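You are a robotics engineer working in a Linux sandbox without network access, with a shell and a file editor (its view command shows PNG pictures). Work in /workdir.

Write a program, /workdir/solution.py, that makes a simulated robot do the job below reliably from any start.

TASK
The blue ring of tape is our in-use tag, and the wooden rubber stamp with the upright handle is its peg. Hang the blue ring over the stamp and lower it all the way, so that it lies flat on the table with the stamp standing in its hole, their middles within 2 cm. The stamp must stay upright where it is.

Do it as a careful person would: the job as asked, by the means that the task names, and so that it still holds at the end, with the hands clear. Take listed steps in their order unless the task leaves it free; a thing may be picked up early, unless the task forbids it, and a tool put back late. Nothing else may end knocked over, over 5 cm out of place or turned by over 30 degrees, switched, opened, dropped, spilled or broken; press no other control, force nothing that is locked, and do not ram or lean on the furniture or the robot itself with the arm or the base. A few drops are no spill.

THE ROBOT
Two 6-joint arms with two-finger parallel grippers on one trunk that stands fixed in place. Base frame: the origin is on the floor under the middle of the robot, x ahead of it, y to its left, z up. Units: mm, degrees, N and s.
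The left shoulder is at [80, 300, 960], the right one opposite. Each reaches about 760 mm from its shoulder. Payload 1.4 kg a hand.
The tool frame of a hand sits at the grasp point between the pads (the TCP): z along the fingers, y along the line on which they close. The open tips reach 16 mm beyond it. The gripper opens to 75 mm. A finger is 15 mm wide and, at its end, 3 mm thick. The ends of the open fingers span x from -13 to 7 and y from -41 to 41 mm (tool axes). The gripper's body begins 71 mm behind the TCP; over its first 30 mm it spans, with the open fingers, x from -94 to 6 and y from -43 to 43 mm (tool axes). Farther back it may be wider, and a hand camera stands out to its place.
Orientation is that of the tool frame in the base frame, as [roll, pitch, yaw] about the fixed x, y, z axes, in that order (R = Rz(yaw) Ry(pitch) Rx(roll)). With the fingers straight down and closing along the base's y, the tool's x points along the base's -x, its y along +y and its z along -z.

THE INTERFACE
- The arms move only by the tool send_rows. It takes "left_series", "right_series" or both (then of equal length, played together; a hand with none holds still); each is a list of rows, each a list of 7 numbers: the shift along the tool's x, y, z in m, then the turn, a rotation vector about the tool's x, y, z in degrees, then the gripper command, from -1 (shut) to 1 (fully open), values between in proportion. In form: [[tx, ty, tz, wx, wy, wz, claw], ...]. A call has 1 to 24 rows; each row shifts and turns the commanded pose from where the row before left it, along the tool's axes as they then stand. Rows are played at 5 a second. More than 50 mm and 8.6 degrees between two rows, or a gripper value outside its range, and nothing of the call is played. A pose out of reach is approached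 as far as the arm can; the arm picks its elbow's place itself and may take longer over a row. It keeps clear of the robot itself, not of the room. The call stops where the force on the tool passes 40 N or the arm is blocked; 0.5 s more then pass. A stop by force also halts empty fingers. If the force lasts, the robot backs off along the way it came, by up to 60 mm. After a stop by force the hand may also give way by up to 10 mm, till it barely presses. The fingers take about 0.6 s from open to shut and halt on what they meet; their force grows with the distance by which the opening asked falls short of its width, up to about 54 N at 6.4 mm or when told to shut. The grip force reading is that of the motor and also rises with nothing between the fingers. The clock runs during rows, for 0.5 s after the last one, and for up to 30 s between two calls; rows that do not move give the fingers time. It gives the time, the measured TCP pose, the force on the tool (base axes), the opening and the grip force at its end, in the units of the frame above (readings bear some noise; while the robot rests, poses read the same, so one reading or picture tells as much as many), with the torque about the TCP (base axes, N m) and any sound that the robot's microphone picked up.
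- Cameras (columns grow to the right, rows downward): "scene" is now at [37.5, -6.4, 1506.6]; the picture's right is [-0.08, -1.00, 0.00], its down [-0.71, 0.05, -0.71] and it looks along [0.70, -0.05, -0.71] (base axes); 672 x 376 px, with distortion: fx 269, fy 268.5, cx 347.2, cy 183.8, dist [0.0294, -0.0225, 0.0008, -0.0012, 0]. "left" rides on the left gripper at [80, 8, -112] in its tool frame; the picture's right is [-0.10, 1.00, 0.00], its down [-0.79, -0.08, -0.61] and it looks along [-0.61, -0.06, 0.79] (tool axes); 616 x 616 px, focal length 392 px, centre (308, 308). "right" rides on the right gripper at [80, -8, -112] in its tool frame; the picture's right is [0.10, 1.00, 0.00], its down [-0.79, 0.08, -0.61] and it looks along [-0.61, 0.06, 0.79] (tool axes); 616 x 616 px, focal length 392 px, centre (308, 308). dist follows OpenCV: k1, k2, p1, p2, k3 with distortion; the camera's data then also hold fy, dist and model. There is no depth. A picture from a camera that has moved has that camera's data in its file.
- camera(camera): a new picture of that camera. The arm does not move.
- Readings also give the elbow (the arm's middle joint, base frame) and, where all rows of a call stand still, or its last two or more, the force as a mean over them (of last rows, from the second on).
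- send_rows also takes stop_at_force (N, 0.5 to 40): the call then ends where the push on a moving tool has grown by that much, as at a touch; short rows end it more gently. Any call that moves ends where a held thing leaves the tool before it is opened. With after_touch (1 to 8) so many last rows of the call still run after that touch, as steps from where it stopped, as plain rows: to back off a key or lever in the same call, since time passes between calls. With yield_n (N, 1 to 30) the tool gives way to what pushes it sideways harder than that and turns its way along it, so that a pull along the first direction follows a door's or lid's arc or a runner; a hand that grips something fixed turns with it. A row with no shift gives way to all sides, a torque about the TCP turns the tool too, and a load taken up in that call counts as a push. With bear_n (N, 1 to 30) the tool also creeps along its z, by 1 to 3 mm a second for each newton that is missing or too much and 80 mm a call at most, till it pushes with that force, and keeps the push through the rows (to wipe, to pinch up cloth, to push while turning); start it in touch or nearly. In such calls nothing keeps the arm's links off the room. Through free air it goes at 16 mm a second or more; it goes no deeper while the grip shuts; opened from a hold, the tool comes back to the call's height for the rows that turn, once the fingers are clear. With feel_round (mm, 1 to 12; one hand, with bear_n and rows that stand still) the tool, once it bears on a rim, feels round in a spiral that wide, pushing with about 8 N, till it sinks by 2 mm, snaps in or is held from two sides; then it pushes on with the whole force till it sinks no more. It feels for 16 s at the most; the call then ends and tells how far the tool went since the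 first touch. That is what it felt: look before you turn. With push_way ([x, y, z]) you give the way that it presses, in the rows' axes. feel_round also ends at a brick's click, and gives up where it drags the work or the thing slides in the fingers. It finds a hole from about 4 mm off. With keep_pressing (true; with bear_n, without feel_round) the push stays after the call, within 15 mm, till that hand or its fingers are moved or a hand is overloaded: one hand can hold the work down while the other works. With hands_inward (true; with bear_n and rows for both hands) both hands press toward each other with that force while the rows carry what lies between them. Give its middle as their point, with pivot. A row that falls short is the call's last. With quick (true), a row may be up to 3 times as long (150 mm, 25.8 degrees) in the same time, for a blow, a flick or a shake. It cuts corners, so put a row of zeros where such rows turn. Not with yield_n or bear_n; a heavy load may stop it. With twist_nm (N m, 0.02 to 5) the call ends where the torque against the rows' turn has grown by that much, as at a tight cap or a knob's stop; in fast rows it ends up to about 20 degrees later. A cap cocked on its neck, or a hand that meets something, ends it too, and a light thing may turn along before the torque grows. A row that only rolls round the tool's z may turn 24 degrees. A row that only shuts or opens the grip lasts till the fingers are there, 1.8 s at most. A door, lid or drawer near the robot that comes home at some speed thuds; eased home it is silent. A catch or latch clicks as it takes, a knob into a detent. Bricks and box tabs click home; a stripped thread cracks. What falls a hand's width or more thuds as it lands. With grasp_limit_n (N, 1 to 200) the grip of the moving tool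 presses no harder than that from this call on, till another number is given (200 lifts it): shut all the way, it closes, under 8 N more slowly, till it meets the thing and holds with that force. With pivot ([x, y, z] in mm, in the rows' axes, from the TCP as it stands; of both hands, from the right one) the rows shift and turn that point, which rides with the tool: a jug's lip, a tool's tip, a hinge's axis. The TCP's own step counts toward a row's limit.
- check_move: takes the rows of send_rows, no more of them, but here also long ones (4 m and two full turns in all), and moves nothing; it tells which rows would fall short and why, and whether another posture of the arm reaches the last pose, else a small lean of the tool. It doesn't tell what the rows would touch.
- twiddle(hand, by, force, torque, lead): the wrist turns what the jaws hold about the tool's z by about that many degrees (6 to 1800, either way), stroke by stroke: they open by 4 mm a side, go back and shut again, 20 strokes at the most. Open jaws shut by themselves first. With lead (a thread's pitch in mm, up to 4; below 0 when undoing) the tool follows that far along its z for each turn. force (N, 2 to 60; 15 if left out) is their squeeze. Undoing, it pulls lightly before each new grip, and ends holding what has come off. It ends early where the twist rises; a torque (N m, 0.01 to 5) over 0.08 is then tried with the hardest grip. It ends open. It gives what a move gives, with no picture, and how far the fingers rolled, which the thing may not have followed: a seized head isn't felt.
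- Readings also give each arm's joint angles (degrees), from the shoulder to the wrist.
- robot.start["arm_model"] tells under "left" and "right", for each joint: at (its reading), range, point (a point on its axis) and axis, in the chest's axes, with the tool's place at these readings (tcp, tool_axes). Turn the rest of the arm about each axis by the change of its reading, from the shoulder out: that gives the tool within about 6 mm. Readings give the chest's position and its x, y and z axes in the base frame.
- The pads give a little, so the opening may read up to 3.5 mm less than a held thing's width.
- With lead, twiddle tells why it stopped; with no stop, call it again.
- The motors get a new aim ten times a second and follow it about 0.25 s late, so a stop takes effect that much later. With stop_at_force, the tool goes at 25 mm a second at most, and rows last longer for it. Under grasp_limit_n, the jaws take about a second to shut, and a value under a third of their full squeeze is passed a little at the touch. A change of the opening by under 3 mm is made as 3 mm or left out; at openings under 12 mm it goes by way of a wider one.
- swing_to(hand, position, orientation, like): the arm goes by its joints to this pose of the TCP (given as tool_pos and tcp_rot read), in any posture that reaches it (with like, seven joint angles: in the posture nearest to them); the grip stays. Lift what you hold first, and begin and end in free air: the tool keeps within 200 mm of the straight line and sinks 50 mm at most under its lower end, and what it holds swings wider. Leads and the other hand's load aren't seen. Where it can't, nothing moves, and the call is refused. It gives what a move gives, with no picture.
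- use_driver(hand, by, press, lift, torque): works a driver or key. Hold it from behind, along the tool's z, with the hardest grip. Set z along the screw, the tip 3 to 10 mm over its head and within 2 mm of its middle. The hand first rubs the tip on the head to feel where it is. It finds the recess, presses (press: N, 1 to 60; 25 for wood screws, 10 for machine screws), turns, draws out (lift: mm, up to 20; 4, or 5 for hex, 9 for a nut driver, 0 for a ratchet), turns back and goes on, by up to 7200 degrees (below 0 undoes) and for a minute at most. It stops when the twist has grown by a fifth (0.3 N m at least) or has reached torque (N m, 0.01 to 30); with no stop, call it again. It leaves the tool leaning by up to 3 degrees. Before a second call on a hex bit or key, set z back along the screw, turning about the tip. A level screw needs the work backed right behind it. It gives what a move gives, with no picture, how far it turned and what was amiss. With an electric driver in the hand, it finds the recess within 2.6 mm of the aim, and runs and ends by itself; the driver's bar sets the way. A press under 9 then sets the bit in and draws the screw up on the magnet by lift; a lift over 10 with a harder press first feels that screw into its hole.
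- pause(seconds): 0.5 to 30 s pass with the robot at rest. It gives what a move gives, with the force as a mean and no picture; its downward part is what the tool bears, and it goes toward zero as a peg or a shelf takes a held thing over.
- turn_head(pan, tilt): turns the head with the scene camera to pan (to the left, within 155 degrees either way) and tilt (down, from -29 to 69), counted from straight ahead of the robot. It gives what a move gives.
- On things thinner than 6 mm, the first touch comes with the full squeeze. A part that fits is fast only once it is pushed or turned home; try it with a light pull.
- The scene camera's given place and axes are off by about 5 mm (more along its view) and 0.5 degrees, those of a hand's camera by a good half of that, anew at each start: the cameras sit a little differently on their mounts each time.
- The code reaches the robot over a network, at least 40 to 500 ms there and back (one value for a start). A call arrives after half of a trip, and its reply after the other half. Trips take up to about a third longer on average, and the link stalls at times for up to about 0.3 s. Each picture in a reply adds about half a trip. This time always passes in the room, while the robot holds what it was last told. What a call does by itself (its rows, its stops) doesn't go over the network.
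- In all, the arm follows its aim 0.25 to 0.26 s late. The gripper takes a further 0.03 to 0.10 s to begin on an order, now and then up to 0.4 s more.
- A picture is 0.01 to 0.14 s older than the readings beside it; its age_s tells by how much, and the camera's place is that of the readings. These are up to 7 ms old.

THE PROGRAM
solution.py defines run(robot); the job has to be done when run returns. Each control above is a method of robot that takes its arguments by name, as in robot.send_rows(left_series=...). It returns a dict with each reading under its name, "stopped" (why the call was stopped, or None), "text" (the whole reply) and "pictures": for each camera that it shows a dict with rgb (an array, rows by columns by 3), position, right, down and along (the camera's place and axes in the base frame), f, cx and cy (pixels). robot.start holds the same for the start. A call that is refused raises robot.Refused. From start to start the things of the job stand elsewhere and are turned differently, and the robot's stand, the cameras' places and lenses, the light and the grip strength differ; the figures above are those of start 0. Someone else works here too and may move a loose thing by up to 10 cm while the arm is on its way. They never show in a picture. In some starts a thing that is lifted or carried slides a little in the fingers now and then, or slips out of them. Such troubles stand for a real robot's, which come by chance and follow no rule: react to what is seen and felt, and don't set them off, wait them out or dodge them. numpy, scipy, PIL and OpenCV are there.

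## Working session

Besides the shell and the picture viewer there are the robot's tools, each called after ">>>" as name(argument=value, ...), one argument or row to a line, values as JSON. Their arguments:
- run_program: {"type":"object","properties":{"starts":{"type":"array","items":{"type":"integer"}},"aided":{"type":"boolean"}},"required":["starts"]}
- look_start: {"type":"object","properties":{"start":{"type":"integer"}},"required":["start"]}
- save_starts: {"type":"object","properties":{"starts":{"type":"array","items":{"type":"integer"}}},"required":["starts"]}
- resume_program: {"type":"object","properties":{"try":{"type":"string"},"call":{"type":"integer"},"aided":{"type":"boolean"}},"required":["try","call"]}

Start 0 reads:
time_s: 0.0
left_tool_pos: [306.2, 297.9, 885.4]
left_tcp_rot: [-179.7, 0.2, 179.5]
left_force: [-0.3, -0.9, 0.5]
left_ft_torque: [-0.02, -0.03, -0.02]
left_opening: 75.0
left_gripper_force: 0.0
left_joint angles: [0.3, 7.8, 0.0, 118.2, 53.7, 89.7, -0.2]
left_elbow: [116.1, 299.8, 1221.8]
right_tool_pos: [306.2, -302.6, 884.7]
right_tcp_rot: [-179.6, 0.2, 179.9]
right_force: [0.8, 0.0, 0.5]
right_ft_torque: [0.01, -0.03, 0.01]
right_opening: 75.0
right_gripper_force: 0.0
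right_joint angles: [-0.3, 7.9, 0.0, 118.3, 53.6, 90.4, -0.2]
right_elbow: [115.9, -300.0, 1221.0]
chest position: [0.0, 0.2, 959.9]
chest axes: [[1.0, 0.0, 0.0], [0.0, 1.0, 0.0], [0.0, 0.0, 1.0]]
head pan, tilt: [-4.4, 45.0]
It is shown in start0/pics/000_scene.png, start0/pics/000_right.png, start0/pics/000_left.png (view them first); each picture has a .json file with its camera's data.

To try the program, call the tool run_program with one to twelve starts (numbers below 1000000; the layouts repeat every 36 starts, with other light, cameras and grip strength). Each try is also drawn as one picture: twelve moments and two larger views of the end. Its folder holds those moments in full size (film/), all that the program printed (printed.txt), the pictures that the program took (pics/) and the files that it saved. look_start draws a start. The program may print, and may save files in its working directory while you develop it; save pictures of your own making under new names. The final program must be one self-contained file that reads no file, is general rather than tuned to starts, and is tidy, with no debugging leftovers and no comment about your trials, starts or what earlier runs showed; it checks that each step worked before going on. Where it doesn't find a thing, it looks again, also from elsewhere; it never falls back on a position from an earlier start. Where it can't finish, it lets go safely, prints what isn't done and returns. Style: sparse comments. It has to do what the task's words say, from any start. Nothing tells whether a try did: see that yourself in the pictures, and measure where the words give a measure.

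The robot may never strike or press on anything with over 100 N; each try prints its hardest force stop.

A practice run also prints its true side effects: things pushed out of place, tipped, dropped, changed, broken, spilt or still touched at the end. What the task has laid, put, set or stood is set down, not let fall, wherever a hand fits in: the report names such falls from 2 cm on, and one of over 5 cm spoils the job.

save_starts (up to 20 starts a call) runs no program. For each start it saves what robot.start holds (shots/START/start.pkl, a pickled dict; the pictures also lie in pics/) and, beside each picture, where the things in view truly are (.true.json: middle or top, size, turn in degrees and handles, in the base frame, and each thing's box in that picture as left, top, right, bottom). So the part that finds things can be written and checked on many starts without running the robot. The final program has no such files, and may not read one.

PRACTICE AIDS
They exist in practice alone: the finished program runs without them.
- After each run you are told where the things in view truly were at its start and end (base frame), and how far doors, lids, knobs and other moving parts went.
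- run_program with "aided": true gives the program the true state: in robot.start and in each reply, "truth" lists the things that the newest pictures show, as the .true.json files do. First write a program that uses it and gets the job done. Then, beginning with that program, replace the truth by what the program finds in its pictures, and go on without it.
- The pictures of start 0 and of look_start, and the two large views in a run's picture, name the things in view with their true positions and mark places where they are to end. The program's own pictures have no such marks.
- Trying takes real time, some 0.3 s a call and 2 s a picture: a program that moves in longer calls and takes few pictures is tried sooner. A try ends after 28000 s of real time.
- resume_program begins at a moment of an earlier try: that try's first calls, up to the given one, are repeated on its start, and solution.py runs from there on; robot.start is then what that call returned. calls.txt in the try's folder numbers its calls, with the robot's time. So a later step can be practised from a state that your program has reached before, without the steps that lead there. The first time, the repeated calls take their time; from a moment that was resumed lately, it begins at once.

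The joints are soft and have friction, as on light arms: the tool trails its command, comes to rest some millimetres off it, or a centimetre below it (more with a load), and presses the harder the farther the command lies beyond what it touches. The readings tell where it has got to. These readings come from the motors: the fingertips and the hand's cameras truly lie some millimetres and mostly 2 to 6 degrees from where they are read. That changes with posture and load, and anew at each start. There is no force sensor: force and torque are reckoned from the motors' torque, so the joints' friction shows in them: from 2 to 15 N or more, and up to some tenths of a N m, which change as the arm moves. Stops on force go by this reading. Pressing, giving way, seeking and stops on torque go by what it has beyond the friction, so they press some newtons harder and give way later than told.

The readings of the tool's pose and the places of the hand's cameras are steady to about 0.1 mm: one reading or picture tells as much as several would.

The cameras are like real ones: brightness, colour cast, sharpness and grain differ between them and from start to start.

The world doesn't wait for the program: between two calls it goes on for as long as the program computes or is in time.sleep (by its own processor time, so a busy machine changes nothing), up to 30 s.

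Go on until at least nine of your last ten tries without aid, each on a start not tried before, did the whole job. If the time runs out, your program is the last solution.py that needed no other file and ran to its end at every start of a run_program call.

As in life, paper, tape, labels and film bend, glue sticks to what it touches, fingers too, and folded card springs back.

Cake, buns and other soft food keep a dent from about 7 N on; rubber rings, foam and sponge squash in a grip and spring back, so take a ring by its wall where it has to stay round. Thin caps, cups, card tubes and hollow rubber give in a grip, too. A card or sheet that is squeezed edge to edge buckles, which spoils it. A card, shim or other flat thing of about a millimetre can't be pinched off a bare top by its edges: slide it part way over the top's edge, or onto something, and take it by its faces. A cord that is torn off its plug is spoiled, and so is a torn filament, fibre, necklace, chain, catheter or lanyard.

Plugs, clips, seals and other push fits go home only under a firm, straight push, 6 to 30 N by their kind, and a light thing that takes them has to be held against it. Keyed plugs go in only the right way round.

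```bash
cd /workdir; ls -laR . | head -50; for f in start0/pics/*.json; do echo $f; cat $f; echo; done; nproc; python3 -c "import cv2, scipy, numpy; print(cv2.__version__, scipy.__version__, numpy.__version__)"
```

```text
.:
total 16
drwxr-xr-x  4 agent agent 4096 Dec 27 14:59 .
drwxr-xr-x 22 root  root  4096 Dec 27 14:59 ..
drwxr-xr-x  2 agent agent 4096 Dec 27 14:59 pics
drwxr-xr-x  3 agent agent 4096 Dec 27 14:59 start0

./pics:
total 8
drwxr-xr-x 2 agent agent 4096 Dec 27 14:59 .
drwxr-xr-x 4 agent agent 4096 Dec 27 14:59 ..

./start0:
total 12
drwxr-xr-x 3 agent agent 4096 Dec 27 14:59 .
drwxr-xr-x 4 agent agent 4096 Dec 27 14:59 ..
drwxr-xr-x 2 agent agent 4096 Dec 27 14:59 pics

./start0/pics:
total 1240
drwxr-xr-x 2 agent agent   4096 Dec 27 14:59 .
drwxr-xr-x 3 agent agent   4096 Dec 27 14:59 ..
-rw-r--r-- 1 agent agent    197 Jan  1  1970 000_left.json
-rw-r--r-- 1 agent agent 370656 Jan  1  1970 000_left.png
-rw-r--r-- 1 agent agent    196 Jan  1  1970 000_right.json
-rw-r--r-- 1 agent agent 519685 Jan  1  1970 000_right.png
-rw-r--r-- 1 agent agent    272 Jan  1  1970 000_scene.json
-rw-r--r-- 1 agent agent 352696 Jan  1  1970 000_scene.png
start0/pics/000_left.json
{"position": [225.9, 307.5, 997.1], "right": [0.1065, 0.9943, -0.0062], "down": [0.7839, -0.0802, 0.6157], "along": [0.6117, -0.0704, -0.7879], "f": 392.3, "cx": 308.0, "cy": 308.0, "age_s": 0.033}
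start0/pics/000_right.json
{"position": [225.9, -309.5, 995.7], "right": [-0.0958, 0.9954, -0.0078], "down": [0.7853, 0.0804, 0.614], "along": [0.6117, 0.0527, -0.7893], "f": 392.3, "cx": 308.0, "cy": 308.0, "age_s": 0.026}
start0/pics/000_scene.json
{"position": [37.5, -6.4, 1506.6], "right": [-0.0768, -0.997, 0.0], "down": [-0.7051, 0.0543, -0.7071], "along": [0.705, -0.0543, -0.7072], "f": 269.0, "cx": 347.2, "cy": 183.8, "fy": 268.5, "dist": [0.0294, -0.0225, 0.0008, -0.0012, 0], "model": "radial", "age_s": 0.046}
2
4.12.0 1.16.1 2.3.5
```

View /workdir/start0/pics/000_scene.png

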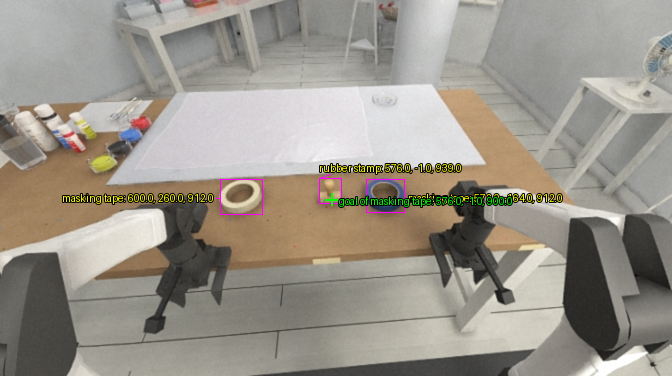

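View /workdir/start0/pics/000_right.png

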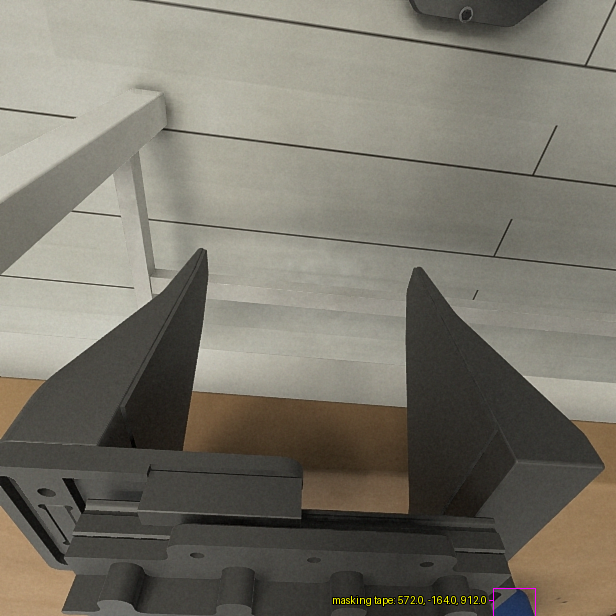

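View /workdir/start0/pics/000_left.png

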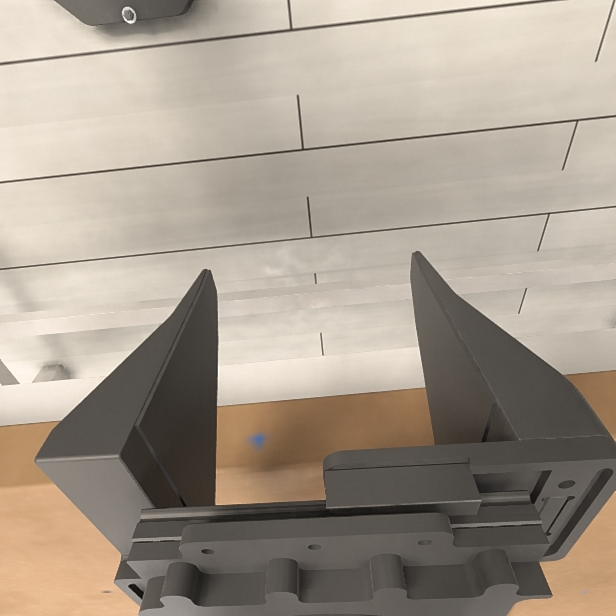

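>>> save_starts(
  starts=[0,1,2,3,4,5,6,7,8,9,10,11,12,13,14,15,16,17,18,19],
)

```text
shots/0: start.pkl, pics/000_scene.true.json, pics/000_right.true.json, pics/000_left.true.json
shots/1: start.pkl, pics/000_scene.true.json, pics/000_right.true.json, pics/000_left.true.json
shots/2: start.pkl, pics/000_scene.true.json, pics/000_right.true.json, pics/000_left.true.json
shots/3: start.pkl, pics/000_scene.true.json, pics/000_right.true.json, pics/000_left.true.json
shots/4: start.pkl, pics/000_scene.true.json, pics/000_right.true.json, pics/000_left.true.json
shots/5: start.pkl, pics/000_scene.true.json, pics/000_right.true.json, pics/000_left.true.json
shots/6: start.pkl, pics/000_scene.true.json, pics/000_right.true.json, pics/000_left.true.json
shots/7: start.pkl, pics/000_scene.true.json, pics/000_right.true.json, pics/000_left.true.json
shots/8: start.pkl, pics/000_scene.true.json, pics/000_right.true.json, pics/000_left.true.json
shots/9: start.pkl, pics/000_scene.true.json, pics/000_right.true.json, pics/000_left.true.json
shots/10: start.pkl, pics/000_scene.true.json, pics/000_right.true.json, pics/000_left.true.json
shots/11: start.pkl, pics/000_scene.true.json, pics/000_right.true.json, pics/000_left.true.json
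shots/12: start.pkl, pics/000_scene.true.json, pics/000_right.true.json, pics/000_left.true.json
shots/13: start.pkl, pics/000_scene.true.json, pics/000_right.true.json, pics/000_left.true.json
shots/14: start.pkl, pics/000_scene.true.json, pics/000_right.true.json, pics/000_left.true.json
shots/15: start.pkl, pics/000_scene.true.json, pics/000_right.true.json, pics/000_left.true.json
shots/16: start.pkl, pics/000_scene.true.json, pics/000_right.true.json, pics/000_left.true.json
shots/17: start.pkl, pics/000_scene.true.json, pics/000_right.true.json, pics/000_left.true.json
shots/18: start.pkl, pics/000_scene.true.json, pics/000_right.true.json, pics/000_left.true.json
shots/19: start.pkl, pics/000_scene.true.json, pics/000_right.true.json, pics/000_left.true.json
```

>>> look_start(
  start=1,
)

```text
time_s: 0.0
left_tool_pos: [304.0, 246.1, 886.1]
left_tcp_rot: [179.7, 1.3, -179.7]
left_force: [0.9, 0.2, -1.0]
left_ft_torque: [0.0, -0.06, 0.0]
left_opening: 75.0
left_gripper_force: 0.1
left_joint angles: [10.9, 7.4, 0.0, 118.4, 53.0, 90.5, 11.1]
left_elbow: [113.0, 290.1, 1222.1]
right_tool_pos: [300.5, -246.2, 884.2]
right_tcp_rot: [-179.7, 0.4, 180.0]
right_force: [-0.3, -0.1, 0.1]
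right_ft_torque: [-0.02, 0.0, -0.02]
right_opening: 75.0
right_gripper_force: 0.0
right_joint angles: [10.9, 7.6, 0.0, 118.7, 53.3, 90.3, 10.9]
right_elbow: [114.0, -290.1, 1222.0]
chest position: [0.0, 0.1, 959.9]
chest axes: [[1.0, 0.0, 0.0], [0.0, 1.0, 0.0], [0.0, 0.0, 1.0]]
head pan, tilt: [-7.5, 49.8]
pictures: runs/002_start1/pics/000_scene.png, runs/002_start1/pics/000_right.png, runs/002_start1/pics/000_left.png
```

>>> save_starts(
  starts=[20,21,22,23,24,25,26,27,28,29,30,31,32,33,34,35],
)

```text
shots/20: start.pkl, pics/000_scene.true.json, pics/000_right.true.json, pics/000_left.true.json
shots/21: start.pkl, pics/000_scene.true.json, pics/000_right.true.json, pics/000_left.true.json
shots/22: start.pkl, pics/000_scene.true.json, pics/000_right.true.json, pics/000_left.true.json
shots/23: start.pkl, pics/000_scene.true.json, pics/000_right.true.json, pics/000_left.true.json
shots/24: start.pkl, pics/000_scene.true.json, pics/000_right.true.json, pics/000_left.true.json
shots/25: start.pkl, pics/000_scene.true.json, pics/000_right.true.json, pics/000_left.true.json
shots/26: start.pkl, pics/000_scene.true.json, pics/000_right.true.json, pics/000_left.true.json
shots/27: start.pkl, pics/000_scene.true.json, pics/000_right.true.json, pics/000_left.true.json
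shots/28: start.pkl, pics/000_scene.true.json, pics/000_right.true.json, pics/000_left.true.json
shots/29: start.pkl, pics/000_scene.true.json, pics/000_right.true.json, pics/000_left.true.json
shots/30: start.pkl, pics/000_scene.true.json, pics/000_right.true.json, pics/000_left.true.json
shots/31: start.pkl, pics/000_scene.true.json, pics/000_right.true.json, pics/000_left.true.json
shots/32: start.pkl, pics/000_scene.true.json, pics/000_right.true.json, pics/000_left.true.json
shots/33: start.pkl, pics/000_scene.true.json, pics/000_right.true.json, pics/000_left.true.json
shots/34: start.pkl, pics/000_scene.true.json, pics/000_right.true.json, pics/000_left.true.json
shots/35: start.pkl, pics/000_scene.true.json, pics/000_right.true.json, pics/000_left.true.json
```

```bash
cd /workdir; ls shots/0 shots/0/pics; cat shots/0/pics/000_scene.true.json; echo; python3 -c "
import pickle
s=pickle.load(open('shots/0/start.pkl','rb'))
for k,v in s.items():
    if k=='pictures':
        for c,p in v.items(): print(c,{a:(b if a!='rgb' else b.shape) for a,b in p.items()})
    else: print(repr(k),v)
"
```

```text
shots/0:
pics
start.pkl

shots/0/pics:
000_left.json
000_left.png
000_left.true.json
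000_right.json
000_right.png
000_right.true.json
000_scene.json
000_scene.png
000_scene.true.json
{"time_s": 0.0, "things": [{"name": "masking tape", "centre": [572.0, -164.0, 912.0], "size": [112.0, 112.0, 25.0], "yaw": 85.0, "tilt": 0, "foot_top_z": [900.0, 925.0], "box": [366, 179, 404, 212]}, {"name": "work table", "top": [820.0, 350.0, 900.0], "size": [2100.0, 820.0], "yaw": -90.0}, {"name": "rubber stamp", "centre": [576.0, -1.0, 939.0], "size": [62.0, 31.0, 78.0], "yaw": -90.0, "tilt": 0, "foot_top_z": [900.0, 978.0], "box": [319, 178, 341, 203]}, {"name": "masking tape", "centre": [600.0, 260.0, 912.0], "size": [112.0, 112.0, 25.0], "yaw": -90.0, "tilt": 0, "foot_top_z": [900.0, 925.0], "box": [220, 179, 262, 214]}]}
'stopped' None
'text' time_s: 0.0
left_tool_pos: [306.2, 297.9, 885.4]
left_tcp_rot: [-179.7, 0.2, 179.5]
left_force: [-0.3, -0.9, 0.5]
left_ft_torque: [-0.02, -0.03, -0.02]
left_opening: 75.0
left_gripper_force: 0.0
left_joint angles: [0.3, 7.8, 0.0, 118.2, 53.7, 89.7, -0.2]
left_elbow: [116.1, 299.8, 1221.8]
right_tool_pos: [306.2, -302.6, 884.7]
right_tcp_rot: [-179.6, 0.2, 179.9]
right_force: [0.8, 0.0, 0.5]
right_ft_torque: [0.01, -0.03, 0.01]
right_opening: 75.0
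right_gripper_force: 0.0
right_joint angles: [-0.3, 7.9, 0.0, 118.3, 53.6, 90.4, -0.2]
right_elbow: [115.9, -300.0, 1221.0]
chest position: [0.0, 0.2, 959.9]
chest axes: [[1.0, 0.0, 0.0], [0.0, 1.0, 0.0], [0.0, 0.0, 1.0]]
head pan, tilt: [-4.4, 45.0]
'time_s' 0.0
'left_tool_pos' [306.2, 297.9, 885.4]
'left_tcp_rot' [-179.7, 0.2, 179.5]
'left_force' [-0.3, -0.9, 0.5]
'left_ft_torque' [-0.02, -0.03, -0.02]
'left_opening' 75.0
'left_gripper_force' 0.0
'left_joint angles' [0.3, 7.8, 0.0, 118.2, 53.7, 89.7, -0.2]
'left_elbow' [116.1, 299.8, 1221.8]
'right_tool_pos' [306.2, -302.6, 884.7]
'right_tcp_rot' [-179.6, 0.2, 179.9]
'right_force' [0.8, 0.0, 0.5]
'right_ft_torque' [0.01, -0.03, 0.01]
'right_opening' 75.0
'right_gripper_force' 0.0
'right_joint angles' [-0.3, 7.9, 0.0, 118.3, 53.6, 90.4, -0.2]
'right_elbow' [115.9, -300.0, 1221.0]
'chest position' [0.0, 0.2, 959.9]
'chest axes' [[1.0, 0.0, 0.0], [0.0, 1.0, 0.0], [0.0, 0.0, 1.0]]
'head pan, tilt' [-4.4, 45.0]
scene {'position': array([  37.5,   -6.4, 1506.6]), 'right': array([-0.0768, -0.997 ,  0.    ]), 'down': array([-0.7051,  0.0543, -0.7071]), 'along': array([ 0.705 , -0.0543, -0.7072]), 'f': 269.0, 'cx': 347.2, 'cy': 183.8, 'fy': 268.5, 'dist': array([ 0.0294, -0.0225,  0.0008, -0.0012,  0.    ]), 'model': 'radial', 'age_s': 0.046, 'rgb': (376, 672, 3)}
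right {'position': array([ 225.9, -309.5,  995.7]), 'right': array([-0.0958,  0.9954, -0.0078]), 'down': array([0.7853, 0.0804, 0.614 ]), 'along': array([ 0.6117,  0.0527, -0.7893]), 'f': 392.3, 'cx': 308.0, 'cy': 308.0, 'age_s': 0.026, 'rgb': (616, 616, 3)}
left {'position': array([225.9, 307.5, 997.1]), 'right': array([ 0.1065,  0.9943, -0.0062]), 'down': array([ 0.7839, -0.0802,  0.6157]), 'along': array([ 0.6117, -0.0704, -0.7879]), 'f': 392.3, 'cx': 308.0, 'cy': 308.0, 'age_s': 0.033, 'rgb': (616, 616, 3)}
'arm_model' {'left': {'at': [0.29, 7.81, 0.0, 118.24, 53.73, 89.69, -0.21], 'range': [[-148.0, 173.0], [-88.0, 118.0], [0.0, 0.0], [2.0, 175.0], [-88.0, 88.0], [2.0, 178.0], [-118.0, 118.0]], 'point': [[60.0, 300.0, -40.9], [80.0, 299.9, 0.0], [80.0, 299.9, 0.0], [115.9, 299.7, 261.6], [349.3, 298.5, 165.9], [389.0, 298.3, 92.0], [349.7, 298.3, 56.6]], 'axis': [[0.0, 0.0, -1.0], [0.0051, 1.0, 0.0], [0.0, 0.0, 0.0], [0.0051, 1.0, 0.0], [0.0051, 1.0, 0.0], [1.0, -0.0051, 0.0038], [-0.0038, 0.0055, 1.0]], 'slides': [False, False, False, False, False, False, False], 'tcp': [306.2, 298.0, -74.6], 'tool_axes': [[-1.0, 0.0087, -0.0038], [0.0088, 0.9999, -0.0055], [0.0038, -0.0055, -1.0]]}, 'right': {'at': [-0.31, 7.92, 0.0, 118.31, 53.57, 90.36, -0.22], 'range': [[-148.0, 173.0], [-88.0, 118.0], [0.0, 0.0], [2.0, 175.0], [-88.0, 88.0], [2.0, 178.0], [-118.0, 118.0]], 'point': [[60.0, -300.0, -40.9], [80.0, -300.1, 0.0], [80.0, -300.1, 0.0], [116.4, -300.3, 261.5], [349.5, -301.5, 165.1], [389.2, -301.8, 91.2], [349.8, -301.8, 55.8]], 'axis': [[0.0, 0.0, 1.0], [0.0054, 1.0, 0.0], [0.0, 0.0, 0.0], [0.0054, 1.0, 0.0], [0.0054, 1.0, 0.0], [-1.0, 0.0054, -0.0034], [0.0034, -0.0063, -1.0]], 'slides': [False, False, False, False, False, False, False], 'tcp': [306.3, -302.5, -75.4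], 'tool_axes': [[-1.0, 0.0016, -0.0034], [0.0016, 1.0, -0.0063], [0.0034, -0.0063, -1.0]]}}
```

```bash
cd /workdir; python3 -c "
import json,pickle
for i in range(36):
    t=json.load(open(f'shots/{i}/pics/000_scene.true.json'))
    s=pickle.load(open(f'shots/{i}/start.pkl','rb'))
    print(i, s['left_tool_pos'], s['right_tool_pos'], s['chest position'], s['head pan, tilt'], s['pictures']['scene']['position'])
    for th in t['things']:
        print('    ',th['name'],th.get('centre',th.get('top')),th['size'],th['yaw'],th.get('box'))
"
mkdir -p view; python3 -c "
import cv2, numpy as np
for g in range(4):
    ims=[cv2.imread(f'/workdir/shots/{i}/pics/000_scene.png') for i in range(g*9,g*9+9)]
    for k,im in enumerate(ims): cv2.putText(im,str(g*9+k),(5,20),0,0.7,(0,0,255),2)
    cv2.imwrite(f'/workdir/view/sc{g}.png',np.vstack([np.hstack(ims[r*3:r*3+3]) for r in range(3)]))
"
```

```text
0 [306.2, 297.9, 885.4] [306.2, -302.6, 884.7] [0.0, 0.2, 959.9] [-4.4, 45.0] [  37.5   -6.4 1506.6]
     masking tape [572.0, -164.0, 912.0] [112.0, 112.0, 25.0] 85.0 [366, 179, 404, 212]
     work table [820.0, 350.0, 900.0] [2100.0, 820.0] -90.0 None
     rubber stamp [576.0, -1.0, 939.0] [62.0, 31.0, 78.0] -90.0 [319, 178, 341, 203]
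     masking tape [600.0, 260.0, 912.0] [112.0, 112.0, 25.0] -90.0 [220, 179, 262, 214]
1 [304.0, 246.1, 886.1] [300.5, -246.2, 884.2] [0.0, 0.1, 959.9] [-7.5, 49.8] [  32.8  -10.4 1499.7]
     masking tape [518.0, -222.0, 912.0] [112.0, 112.0, 25.0] -20.0 [380, 161, 422, 199]
     work table [770.0, 250.0, 900.0] [2100.0, 820.0] -90.0 None
     rubber stamp [458.0, -18.0, 939.0] [62.0, 31.0, 78.0] -90.0 [314, 185, 340, 214]
     masking tape [550.0, 160.0, 912.0] [112.0, 112.0, 25.0] -90.0 [232, 165, 278, 204]
2 [298.6, 246.3, 884.8] [300.0, -246.2, 884.3] [0.2, 0.0, 960.0] [-12.1, 58.2] [  22.9  -14.7 1488.6]
     masking tape [510.0, -158.0, 912.0] [112.0, 112.0, 25.0] 75.0 [339, 121, 380, 157]
     work table [770.0, 350.0, 900.0] [2100.0, 820.0] -90.0 None
     rubber stamp [422.0, 22.0, 939.0] [62.0, 31.0, 78.0] -90.0 [286, 156, 312, 185]
     masking tape [550.0, 260.0, 912.0] [112.0, 112.0, 25.0] -90.0 [187, 133, 228, 171]
3 [306.3, 301.7, 885.3] [307.0, -300.0, 884.6] [-0.1, -0.0, 959.9] [12.7, 62.5] [  17.7   14.4 1483.5]
     masking tape [489.0, -107.0, 912.0] [112.0, 112.0, 25.0] -93.0 [406, 116, 452, 155]
     work table [820.0, 250.0, 900.0] [2100.0, 820.0] -90.0 None
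     rubber stamp [469.0, 95.0, 939.0] [62.0, 31.0, 78.0] -90.0 [341, 109, 366, 137]
     masking tape [600.0, 160.0, 912.0] [112.0, 112.0, 25.0] -90.0 [321, 74, 359, 108]
4 [306.9, 298.1, 884.3] [308.5, -298.1, 884.5] [-0.0, 0.0, 959.9] [14.1, 48.8] [  32.    19.6 1501. ]
     masking tape [605.0, -122.0, 912.0] [112.0, 112.0, 25.0] 62.0 [440, 162, 491, 204]
     work table [820.0, 300.0, 900.0] [2100.0, 820.0] -90.0 None
     rubber stamp [466.0, 27.0, 939.0] [62.0, 31.0, 78.0] -90.0 [379, 193, 410, 226]
     masking tape [600.0, 210.0, 912.0] [112.0, 112.0, 25.0] -90.0 [310, 141, 354, 179]
5 [306.8, 300.5, 885.6] [308.5, -302.3, 884.8] [-0.1, -0.1, 959.9] [-14.4, 53.0] [  27.9  -19.  1495.3]
     masking tape [543.0, -193.0, 912.0] [112.0, 112.0, 25.0] -27.0 [343, 139, 381, 172]
     work table [820.0, 300.0, 900.0] [2100.0, 820.0] -90.0 None
     rubber stamp [539.0, -46.0, 939.0] [62.0, 31.0, 78.0] -90.0 [302, 147, 325, 173]
     masking tape [600.0, 210.0, 912.0] [112.0, 112.0, 25.0] -90.0 [199, 150, 243, 185]
6 [397.2, 299.9, 886.5] [397.9, -301.7, 884.6] [-0.1, 0.1, 959.9] [-18.8, 53.4] [  25.8  -24.4 1494.8]
     masking tape [649.0, -82.0, 912.0] [112.0, 112.0, 25.0] 113.0 [265, 116, 310, 153]
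     work table [970.0, 350.0, 900.0] [2100.0, 820.0] -90.0 None
     rubber stamp [616.0, 70.0, 939.0] [62.0, 31.0, 78.0] -90.0 [216, 135, 245, 166]
     masking tape [750.0, 260.0, 912.0] [112.0, 112.0, 25.0] -90.0 [124, 119, 175, 157]
7 [305.9, 302.0, 885.4] [308.4, -300.4, 885.0] [-0.1, -0.2, 959.9] [-7.5, 57.5] [  24.7   -9.2 1489.5]
     masking tape [601.0, -73.0, 912.0] [112.0, 112.0, 25.0] -10.0 [323, 111, 362, 144]
     work table [820.0, 300.0, 900.0] [2100.0, 820.0] -90.0 None
     rubber stamp [611.0, 49.0, 939.0] [62.0, 31.0, 78.0] -90.0 [290, 109, 313, 136]
     masking tape [600.0, 210.0, 912.0] [112.0, 112.0, 25.0] -90.0 [224, 120, 266, 155]
8 [398.0, 303.8, 889.0] [397.8, -300.4, 884.8] [0.0, -0.1, 959.9] [-19.3, 55.1] [  23.8  -24.4 1492.6]
     masking tape [655.0, -156.0, 912.0] [112.0, 112.0, 25.0] 129.0 [304, 110, 339, 140]
     work table [870.0, 300.0, 900.0] [2100.0, 820.0] -90.0 None
     rubber stamp [526.0, 45.0, 939.0] [62.0, 31.0, 78.0] -90.0 [254, 153, 279, 179]
     masking tape [650.0, 210.0, 912.0] [112.0, 112.0, 25.0] -90.0 [181, 137, 225, 171]
9 [396.6, 300.0, 885.9] [396.6, -300.8, 885.1] [0.2, 0.1, 960.0] [-7.1, 47.9] [  34.7  -10.  1502.4]
     masking tape [579.0, -86.0, 912.0] [112.0, 112.0, 25.0] 130.0 [331, 164, 368, 196]
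     work table [870.0, 300.0, 900.0] [2100.0, 820.0] -90.0 None
     rubber stamp [589.0, 41.0, 939.0] [62.0, 31.0, 78.0] -90.0 [297, 163, 318, 187]
     masking tape [650.0, 210.0, 912.0] [112.0, 112.0, 25.0] -90.0 [233, 156, 272, 187]
10 [302.7, 300.0, 886.6] [305.2, -298.6, 884.1] [-0.0, -0.1, 960.0] [-26.2, 48.7] [  26.3  -35.6 1501.3]
     masking tape [604.0, -150.0, 912.0] [112.0, 112.0, 25.0] -168.0 [280, 153, 318, 186]
     work table [820.0, 300.0, 900.0] [2100.0, 820.0] -90.0 None
     rubber stamp [537.0, 11.0, 939.0] [62.0, 31.0, 78.0] -90.0 [238, 186, 265, 213]
     masking tape [600.0, 210.0, 912.0] [112.0, 112.0, 25.0] -90.0 [144, 194, 196, 234]
11 [398.7, 303.7, 886.2] [394.4, -300.2, 885.3] [-0.0, 0.1, 959.9] [-15.7, 49.9] [  30.4  -21.5 1499.6]
     masking tape [626.0, -174.0, 912.0] [112.0, 112.0, 25.0] -45.0 [320, 135, 362, 170]
     work table [870.0, 300.0, 900.0] [2100.0, 820.0] -90.0 None
     rubber stamp [638.0, 24.0, 939.0] [62.0, 31.0, 78.0] -90.0 [253, 142, 280, 172]
     masking tape [650.0, 210.0, 912.0] [112.0, 112.0, 25.0] -90.0 [164, 155, 216, 195]
12 [306.7, 301.8, 885.0] [305.0, -302.4, 884.3] [-0.0, -0.0, 960.0] [5.2, 40.2] [  41.3    8.  1513.8]
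     masking tape [575.0, -117.0, 912.0] [112.0, 112.0, 25.0] -80.0 [387, 211, 426, 246]
     work table [820.0, 300.0, 900.0] [2100.0, 820.0] -90.0 None
     rubber stamp [551.0, 56.0, 939.0] [62.0, 31.0, 78.0] -90.0 [337, 212, 359, 237]
     masking tape [600.0, 210.0, 912.0] [112.0, 112.0, 25.0] -90.0 [282, 199, 318, 232]
13 [394.1, 299.6, 892.0] [397.3, -301.1, 885.6] [-0.1, 0.0, 959.9] [-3.8, 34.5] [  45.    -6.  1522.6]
     masking tape [658.0, -206.0, 912.0] [112.0, 112.0, 25.0] 173.0 [381, 223, 426, 259]
     work table [870.0, 250.0, 900.0] [2100.0, 820.0] -90.0 None
     rubber stamp [572.0, -32.0, 939.0] [62.0, 31.0, 78.0] -90.0 [327, 247, 354, 277]
     masking tape [650.0, 160.0, 912.0] [112.0, 112.0, 25.0] -90.0 [241, 231, 287, 271]
14 [305.7, 300.5, 884.4] [306.4, -299.1, 884.4] [0.0, -0.0, 959.9] [-14.2, 45.3] [  35.   -20.5 1506.1]
     masking tape [624.0, -150.0, 912.0] [112.0, 112.0, 25.0] 83.0 [320, 162, 361, 198]
     work table [820.0, 350.0, 900.0] [2100.0, 820.0] -90.0 None
     rubber stamp [493.0, 104.0, 939.0] [62.0, 31.0, 78.0] -90.0 [232, 218, 262, 250]
     masking tape [600.0, 260.0, 912.0] [112.0, 112.0, 25.0] -90.0 [152, 197, 205, 240]
15 [398.1, 300.7, 886.8] [399.5, -299.6, 885.9] [0.0, -0.2, 959.9] [-12.2, 43.3] [  37.3  -18.  1509.1]
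     masking tape [630.0, -140.0, 912.0] [112.0, 112.0, 25.0] 82.0 [327, 173, 363, 203]
     work table [870.0, 300.0, 900.0] [2100.0, 820.0] -90.0 None
     rubber stamp [521.0, 22.0, 939.0] [62.0, 31.0, 78.0] -90.0 [285, 204, 308, 231]
     masking tape [650.0, 210.0, 912.0] [112.0, 112.0, 25.0] -90.0 [210, 184, 251, 217]
16 [307.0, 300.5, 885.6] [306.5, -298.0, 884.5] [0.0, -0.1, 960.0] [-10.2, 52.5] [  29.6  -13.6 1496.1]
     masking tape [533.0, -90.0, 912.0] [112.0, 112.0, 25.0] 103.0 [322, 154, 360, 188]
     work table [820.0, 350.0, 900.0] [2100.0, 820.0] -90.0 None
     rubber stamp [600.0, 112.0, 939.0] [62.0, 31.0, 78.0] -90.0 [258, 144, 282, 170]
     masking tape [600.0, 260.0, 912.0] [112.0, 112.0, 25.0] -90.0 [194, 152, 239, 187]
17 [396.7, 300.3, 885.7] [397.4, -300.1, 884.6] [0.2, -0.0, 960.1] [-13.3, 56.7] [  24.4  -16.6 1490.6]
     masking tape [634.0, -189.0, 912.0] [112.0, 112.0, 25.0] -74.0 [338, 101, 375, 132]
     work table [870.0, 300.0, 900.0] [2100.0, 820.0] -90.0 None
     rubber stamp [627.0, -51.0, 939.0] [62.0, 31.0, 78.0] -90.0 [301, 106, 323, 133]
     masking tape [650.0, 210.0, 912.0] [112.0, 112.0, 25.0] -90.0 [200, 117, 244, 151]
18 [300.6, 246.1, 885.0] [298.7, -246.4, 884.5] [0.0, -0.1, 960.2] [-5.8, 56.3] [  26.4   -7.4 1491.1]
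     masking tape [443.0, -229.0, 912.0] [112.0, 112.0, 25.0] -56.0 [390, 152, 432, 187]
     work table [770.0, 250.0, 900.0] [2100.0, 820.0] -90.0 None
     rubber stamp [459.0, -99.0, 939.0] [62.0, 31.0, 78.0] -90.0 [351, 151, 375, 177]
     masking tape [550.0, 160.0, 912.0] [112.0, 112.0, 25.0] -90.0 [247, 134, 290, 170]
19 [295.3, 246.8, 886.2] [299.7, -243.9, 884.5] [0.1, -0.1, 959.9] [-10.7, 51.6] [  30.3  -14.4 1497.2]
     masking tape [435.0, -214.0, 912.0] [112.0, 112.0, 25.0] 13.0 [375, 173, 421, 217]
     work table [770.0, 250.0, 900.0] [2100.0, 820.0] -90.0 None
     rubber stamp [518.0, 9.0, 939.0] [62.0, 31.0, 78.0] -90.0 [287, 160, 315, 190]
     masking tape [550.0, 160.0, 912.0] [112.0, 112.0, 25.0] -90.0 [211, 160, 262, 202]
20 [398.9, 299.7, 887.1] [397.7, -297.6, 885.3] [0.0, -0.1, 960.0] [-23.9, 47.7] [  28.5  -33.  1502.7]
     masking tape [598.0, -187.0, 912.0] [112.0, 112.0, 25.0] -106.0 [288, 155, 332, 192]
     work table [870.0, 300.0, 900.0] [2100.0, 820.0] -90.0 None
     rubber stamp [541.0, -3.0, 939.0] [62.0, 31.0, 78.0] -90.0 [229, 190, 259, 223]
     masking tape [650.0, 210.0, 912.0] [112.0, 112.0, 25.0] -90.0 [114, 186, 171, 230]
21 [238.2, 461.0, 1034.0] [397.3, -298.2, 884.1] [-0.0, 0.0, 960.1] [41.0, 36.4] [  22.    59.2 1519.7]
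     masking tape [495.0, 438.0, 912.0] [112.0, 112.0, 25.0] -45.0 [338, 215, 378, 250]
     rubber stamp [409.0, 539.0, 939.0] [62.0, 31.0, 78.0] -45.0 [304, 225, 322, 239]
     masking tape [276.0, 643.0, 912.0] [112.0, 112.0, 25.0] -45.0 [250, 230, 270, 256]
22 [395.4, 300.1, 887.4] [398.5, -300.2, 886.1] [0.2, -0.1, 960.0] [-35.3, 51.1] [  17.8  -45.3 1497.9]
     masking tape [619.0, -197.0, 912.0] [112.0, 112.0, 25.0] 129.0 [257, 144, 296, 176]
     work table [870.0, 300.0, 900.0] [2100.0, 820.0] -90.0 None
     rubber stamp [524.0, -3.0, 939.0] [62.0, 31.0, 78.0] -90.0 [211, 192, 240, 221]
     masking tape [650.0, 210.0, 912.0] [112.0, 112.0, 25.0] -90.0 [100, 197, 155, 238]
23 [400.2, 296.7, 889.6] [397.7, -297.3, 885.5] [-0.0, 0.0, 960.0] [20.1, 57.1] [  21.3   24.7 1490. ]
     masking tape [623.0, -64.0, 912.0] [112.0, 112.0, 25.0] 4.0 [425, 125, 467, 159]
     work table [870.0, 300.0, 900.0] [2100.0, 820.0] -90.0 None
     rubber stamp [581.0, 78.0, 939.0] [62.0, 31.0, 78.0] -90.0 [384, 121, 407, 147]
     masking tape [650.0, 210.0, 912.0] [112.0, 112.0, 25.0] -90.0 [344, 99, 379, 129]
24 [306.4, 299.7, 884.9] [303.8, -302.1, 884.2] [-0.2, 0.1, 960.0] [-11.4, 42.6] [  38.   -16.9 1510.1]
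     masking tape [579.0, -148.0, 912.0] [112.0, 112.0, 25.0] -44.0 [335, 188, 375, 223]
     work table [820.0, 300.0, 900.0] [2100.0, 820.0] -90.0 None
     rubber stamp [543.0, 44.0, 939.0] [62.0, 31.0, 78.0] -90.0 [275, 205, 299, 233]
     masking tape [600.0, 210.0, 912.0] [112.0, 112.0, 25.0] -90.0 [199, 199, 246, 238]
25 [397.2, 300.0, 885.7] [397.5, -300.4, 884.7] [0.1, -0.1, 960.0] [-3.2, 43.3] [  39.1   -4.9 1509. ]
     masking tape [594.0, -118.0, 912.0] [112.0, 112.0, 25.0] -116.0 [354, 185, 399, 224]
     work table [870.0, 250.0, 900.0] [2100.0, 820.0] -90.0 None
     rubber stamp [630.0, 0.0, 939.0] [62.0, 31.0, 78.0] -90.0 [318, 175, 341, 203]
     masking tape [650.0, 160.0, 912.0] [112.0, 112.0, 25.0] -90.0 [246, 175, 290, 212]
26 [300.6, 244.4, 885.0] [299.0, -245.2, 884.4] [-0.1, -0.1, 960.0] [-16.3, 42.3] [  36.5  -24.2 1510.4]
     masking tape [563.0, -155.0, 912.0] [112.0, 112.0, 25.0] -167.0 [320, 191, 359, 226]
     work table [770.0, 350.0, 900.0] [2100.0, 820.0] -90.0 None
     rubber stamp [410.0, 153.0, 939.0] [62.0, 31.0, 78.0] -90.0 [207, 266, 239, 298]
     masking tape [550.0, 260.0, 912.0] [112.0, 112.0, 25.0] -90.0 [160, 225, 205, 270]
27 [307.6, 297.4, 885.2] [305.5, -302.8, 884.4] [-0.2, -0.1, 960.1] [-21.4, 60.4] [  17.2  -24.8 1486. ]
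     masking tape [574.0, -182.0, 912.0] [112.0, 112.0, 25.0] -164.0 [308, 89, 349, 125]
     work table [820.0, 300.0, 900.0] [2100.0, 820.0] -90.0 None
     rubber stamp [544.0, 35.0, 939.0] [62.0, 31.0, 78.0] -90.0 [237, 117, 266, 148]
     masking tape [600.0, 210.0, 912.0] [112.0, 112.0, 25.0] -90.0 [151, 120, 203, 161]
28 [305.0, 302.5, 884.9] [308.4, -300.5, 885.2] [-0.0, -0.0, 960.2] [-22.9, 51.8] [  25.4  -30.2 1497. ]
     masking tape [540.0, -189.0, 912.0] [112.0, 112.0, 25.0] -136.0 [304, 142, 348, 181]
     work table [820.0, 300.0, 900.0] [2100.0, 820.0] -90.0 None
     rubber stamp [583.0, 17.0, 939.0] [62.0, 31.0, 78.0] -90.0 [228, 152, 257, 184]
     masking tape [600.0, 210.0, 912.0] [112.0, 112.0, 25.0] -90.0 [130, 171, 187, 216]
29 [306.6, 302.3, 884.9] [305.9, -300.0, 884.3] [0.1, -0.1, 959.8] [-18.8, 57.1] [  22.   -23.1 1490. ]
     masking tape [564.0, -215.0, 912.0] [112.0, 112.0, 25.0] -98.0 [328, 94, 373, 134]
     work table [820.0, 300.0, 900.0] [2100.0, 820.0] -90.0 None
     rubber stamp [456.0, 115.0, 939.0] [62.0, 31.0, 78.0] -90.0 [204, 161, 237, 195]
     masking tape [600.0, 210.0, 912.0] [112.0, 112.0, 25.0] -90.0 [142, 123, 199, 168]
30 [307.4, 301.0, 884.7] [308.7, -301.6, 885.2] [-0.0, 0.1, 960.2] [13.2, 47.6] [  33.4   18.6 1502.8]
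     masking tape [482.0, -18.0, 912.0] [112.0, 112.0, 25.0] -4.0 [383, 199, 432, 244]
     work table [820.0, 350.0, 900.0] [2100.0, 820.0] -90.0 None
     rubber stamp [560.0, 96.0, 939.0] [62.0, 31.0, 78.0] -90.0 [353, 169, 378, 197]
     masking tape [600.0, 260.0, 912.0] [112.0, 112.0, 25.0] -90.0 [289, 152, 330, 186]
31 [306.2, 303.0, 884.8] [306.1, -300.3, 884.4] [0.0, 0.0, 960.1] [6.6, 51.4] [  31.4    8.9 1497.5]
     masking tape [535.0, -191.0, 912.0] [112.0, 112.0, 25.0] 133.0 [416, 163, 460, 200]
     work table [820.0, 300.0, 900.0] [2100.0, 820.0] -90.0 None
     rubber stamp [556.0, 49.0, 939.0] [62.0, 31.0, 78.0] -90.0 [342, 150, 364, 175]
     masking tape [600.0, 210.0, 912.0] [112.0, 112.0, 25.0] -90.0 [282, 136, 321, 169]
32 [398.5, 303.0, 884.5] [396.1, -302.1, 884.6] [-0.0, 0.1, 960.0] [15.7, 37.9] [  39.8   24.1 1517.2]
     masking tape [577.0, -60.0, 912.0] [112.0, 112.0, 25.0] 3.0 [407, 225, 448, 261]
     work table [870.0, 350.0, 900.0] [2100.0, 820.0] -90.0 None
     rubber stamp [640.0, 132.0, 939.0] [62.0, 31.0, 78.0] -90.0 [357, 198, 377, 222]
     masking tape [650.0, 260.0, 912.0] [112.0, 112.0, 25.0] -90.0 [314, 192, 347, 220]
33 [305.3, 298.0, 887.5] [305.6, -299.9, 884.3] [0.1, 0.0, 960.0] [-10.4, 49.2] [  32.7  -14.5 1500.4]
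     masking tape [479.0, -74.0, 912.0] [112.0, 112.0, 25.0] 39.0 [317, 183, 360, 222]
     work table [820.0, 300.0, 900.0] [2100.0, 820.0] -90.0 None
     rubber stamp [556.0, 48.0, 939.0] [62.0, 31.0, 78.0] -90.0 [278, 167, 302, 194]
     masking tape [600.0, 210.0, 912.0] [112.0, 112.0, 25.0] -90.0 [207, 165, 252, 201]
34 [299.8, 245.3, 884.9] [300.3, -245.8, 884.4] [-0.2, -0.1, 959.9] [-23.0, 63.3] [  13.2  -25.2 1482.6]
     masking tape [426.0, -100.0, 912.0] [112.0, 112.0, 25.0] 168.0 [279, 115, 331, 162]
     work table [770.0, 300.0, 900.0] [2100.0, 820.0] -90.0 None
     rubber stamp [471.0, 23.0, 939.0] [62.0, 31.0, 78.0] -90.0 [230, 119, 263, 153]
     masking tape [550.0, 210.0, 912.0] [112.0, 112.0, 25.0] -90.0 [124, 119, 183, 166]
35 [306.3, 299.1, 885.7] [307.5, -298.1, 884.8] [0.0, -0.1, 960.1] [-21.8, 57.8] [  20.   -26.4 1489.2]
     masking tape [511.0, -81.0, 912.0] [112.0, 112.0, 25.0] 111.0 [277, 128, 321, 167]
     work table [820.0, 300.0, 900.0] [2100.0, 820.0] -90.0 None
     rubber stamp [584.0, 38.0, 939.0] [62.0, 31.0, 78.0] -90.0 [237, 121, 263, 150]
     masking tape [600.0, 210.0, 912.0] [112.0, 112.0, 25.0] -90.0 [157, 135, 207, 175]
```

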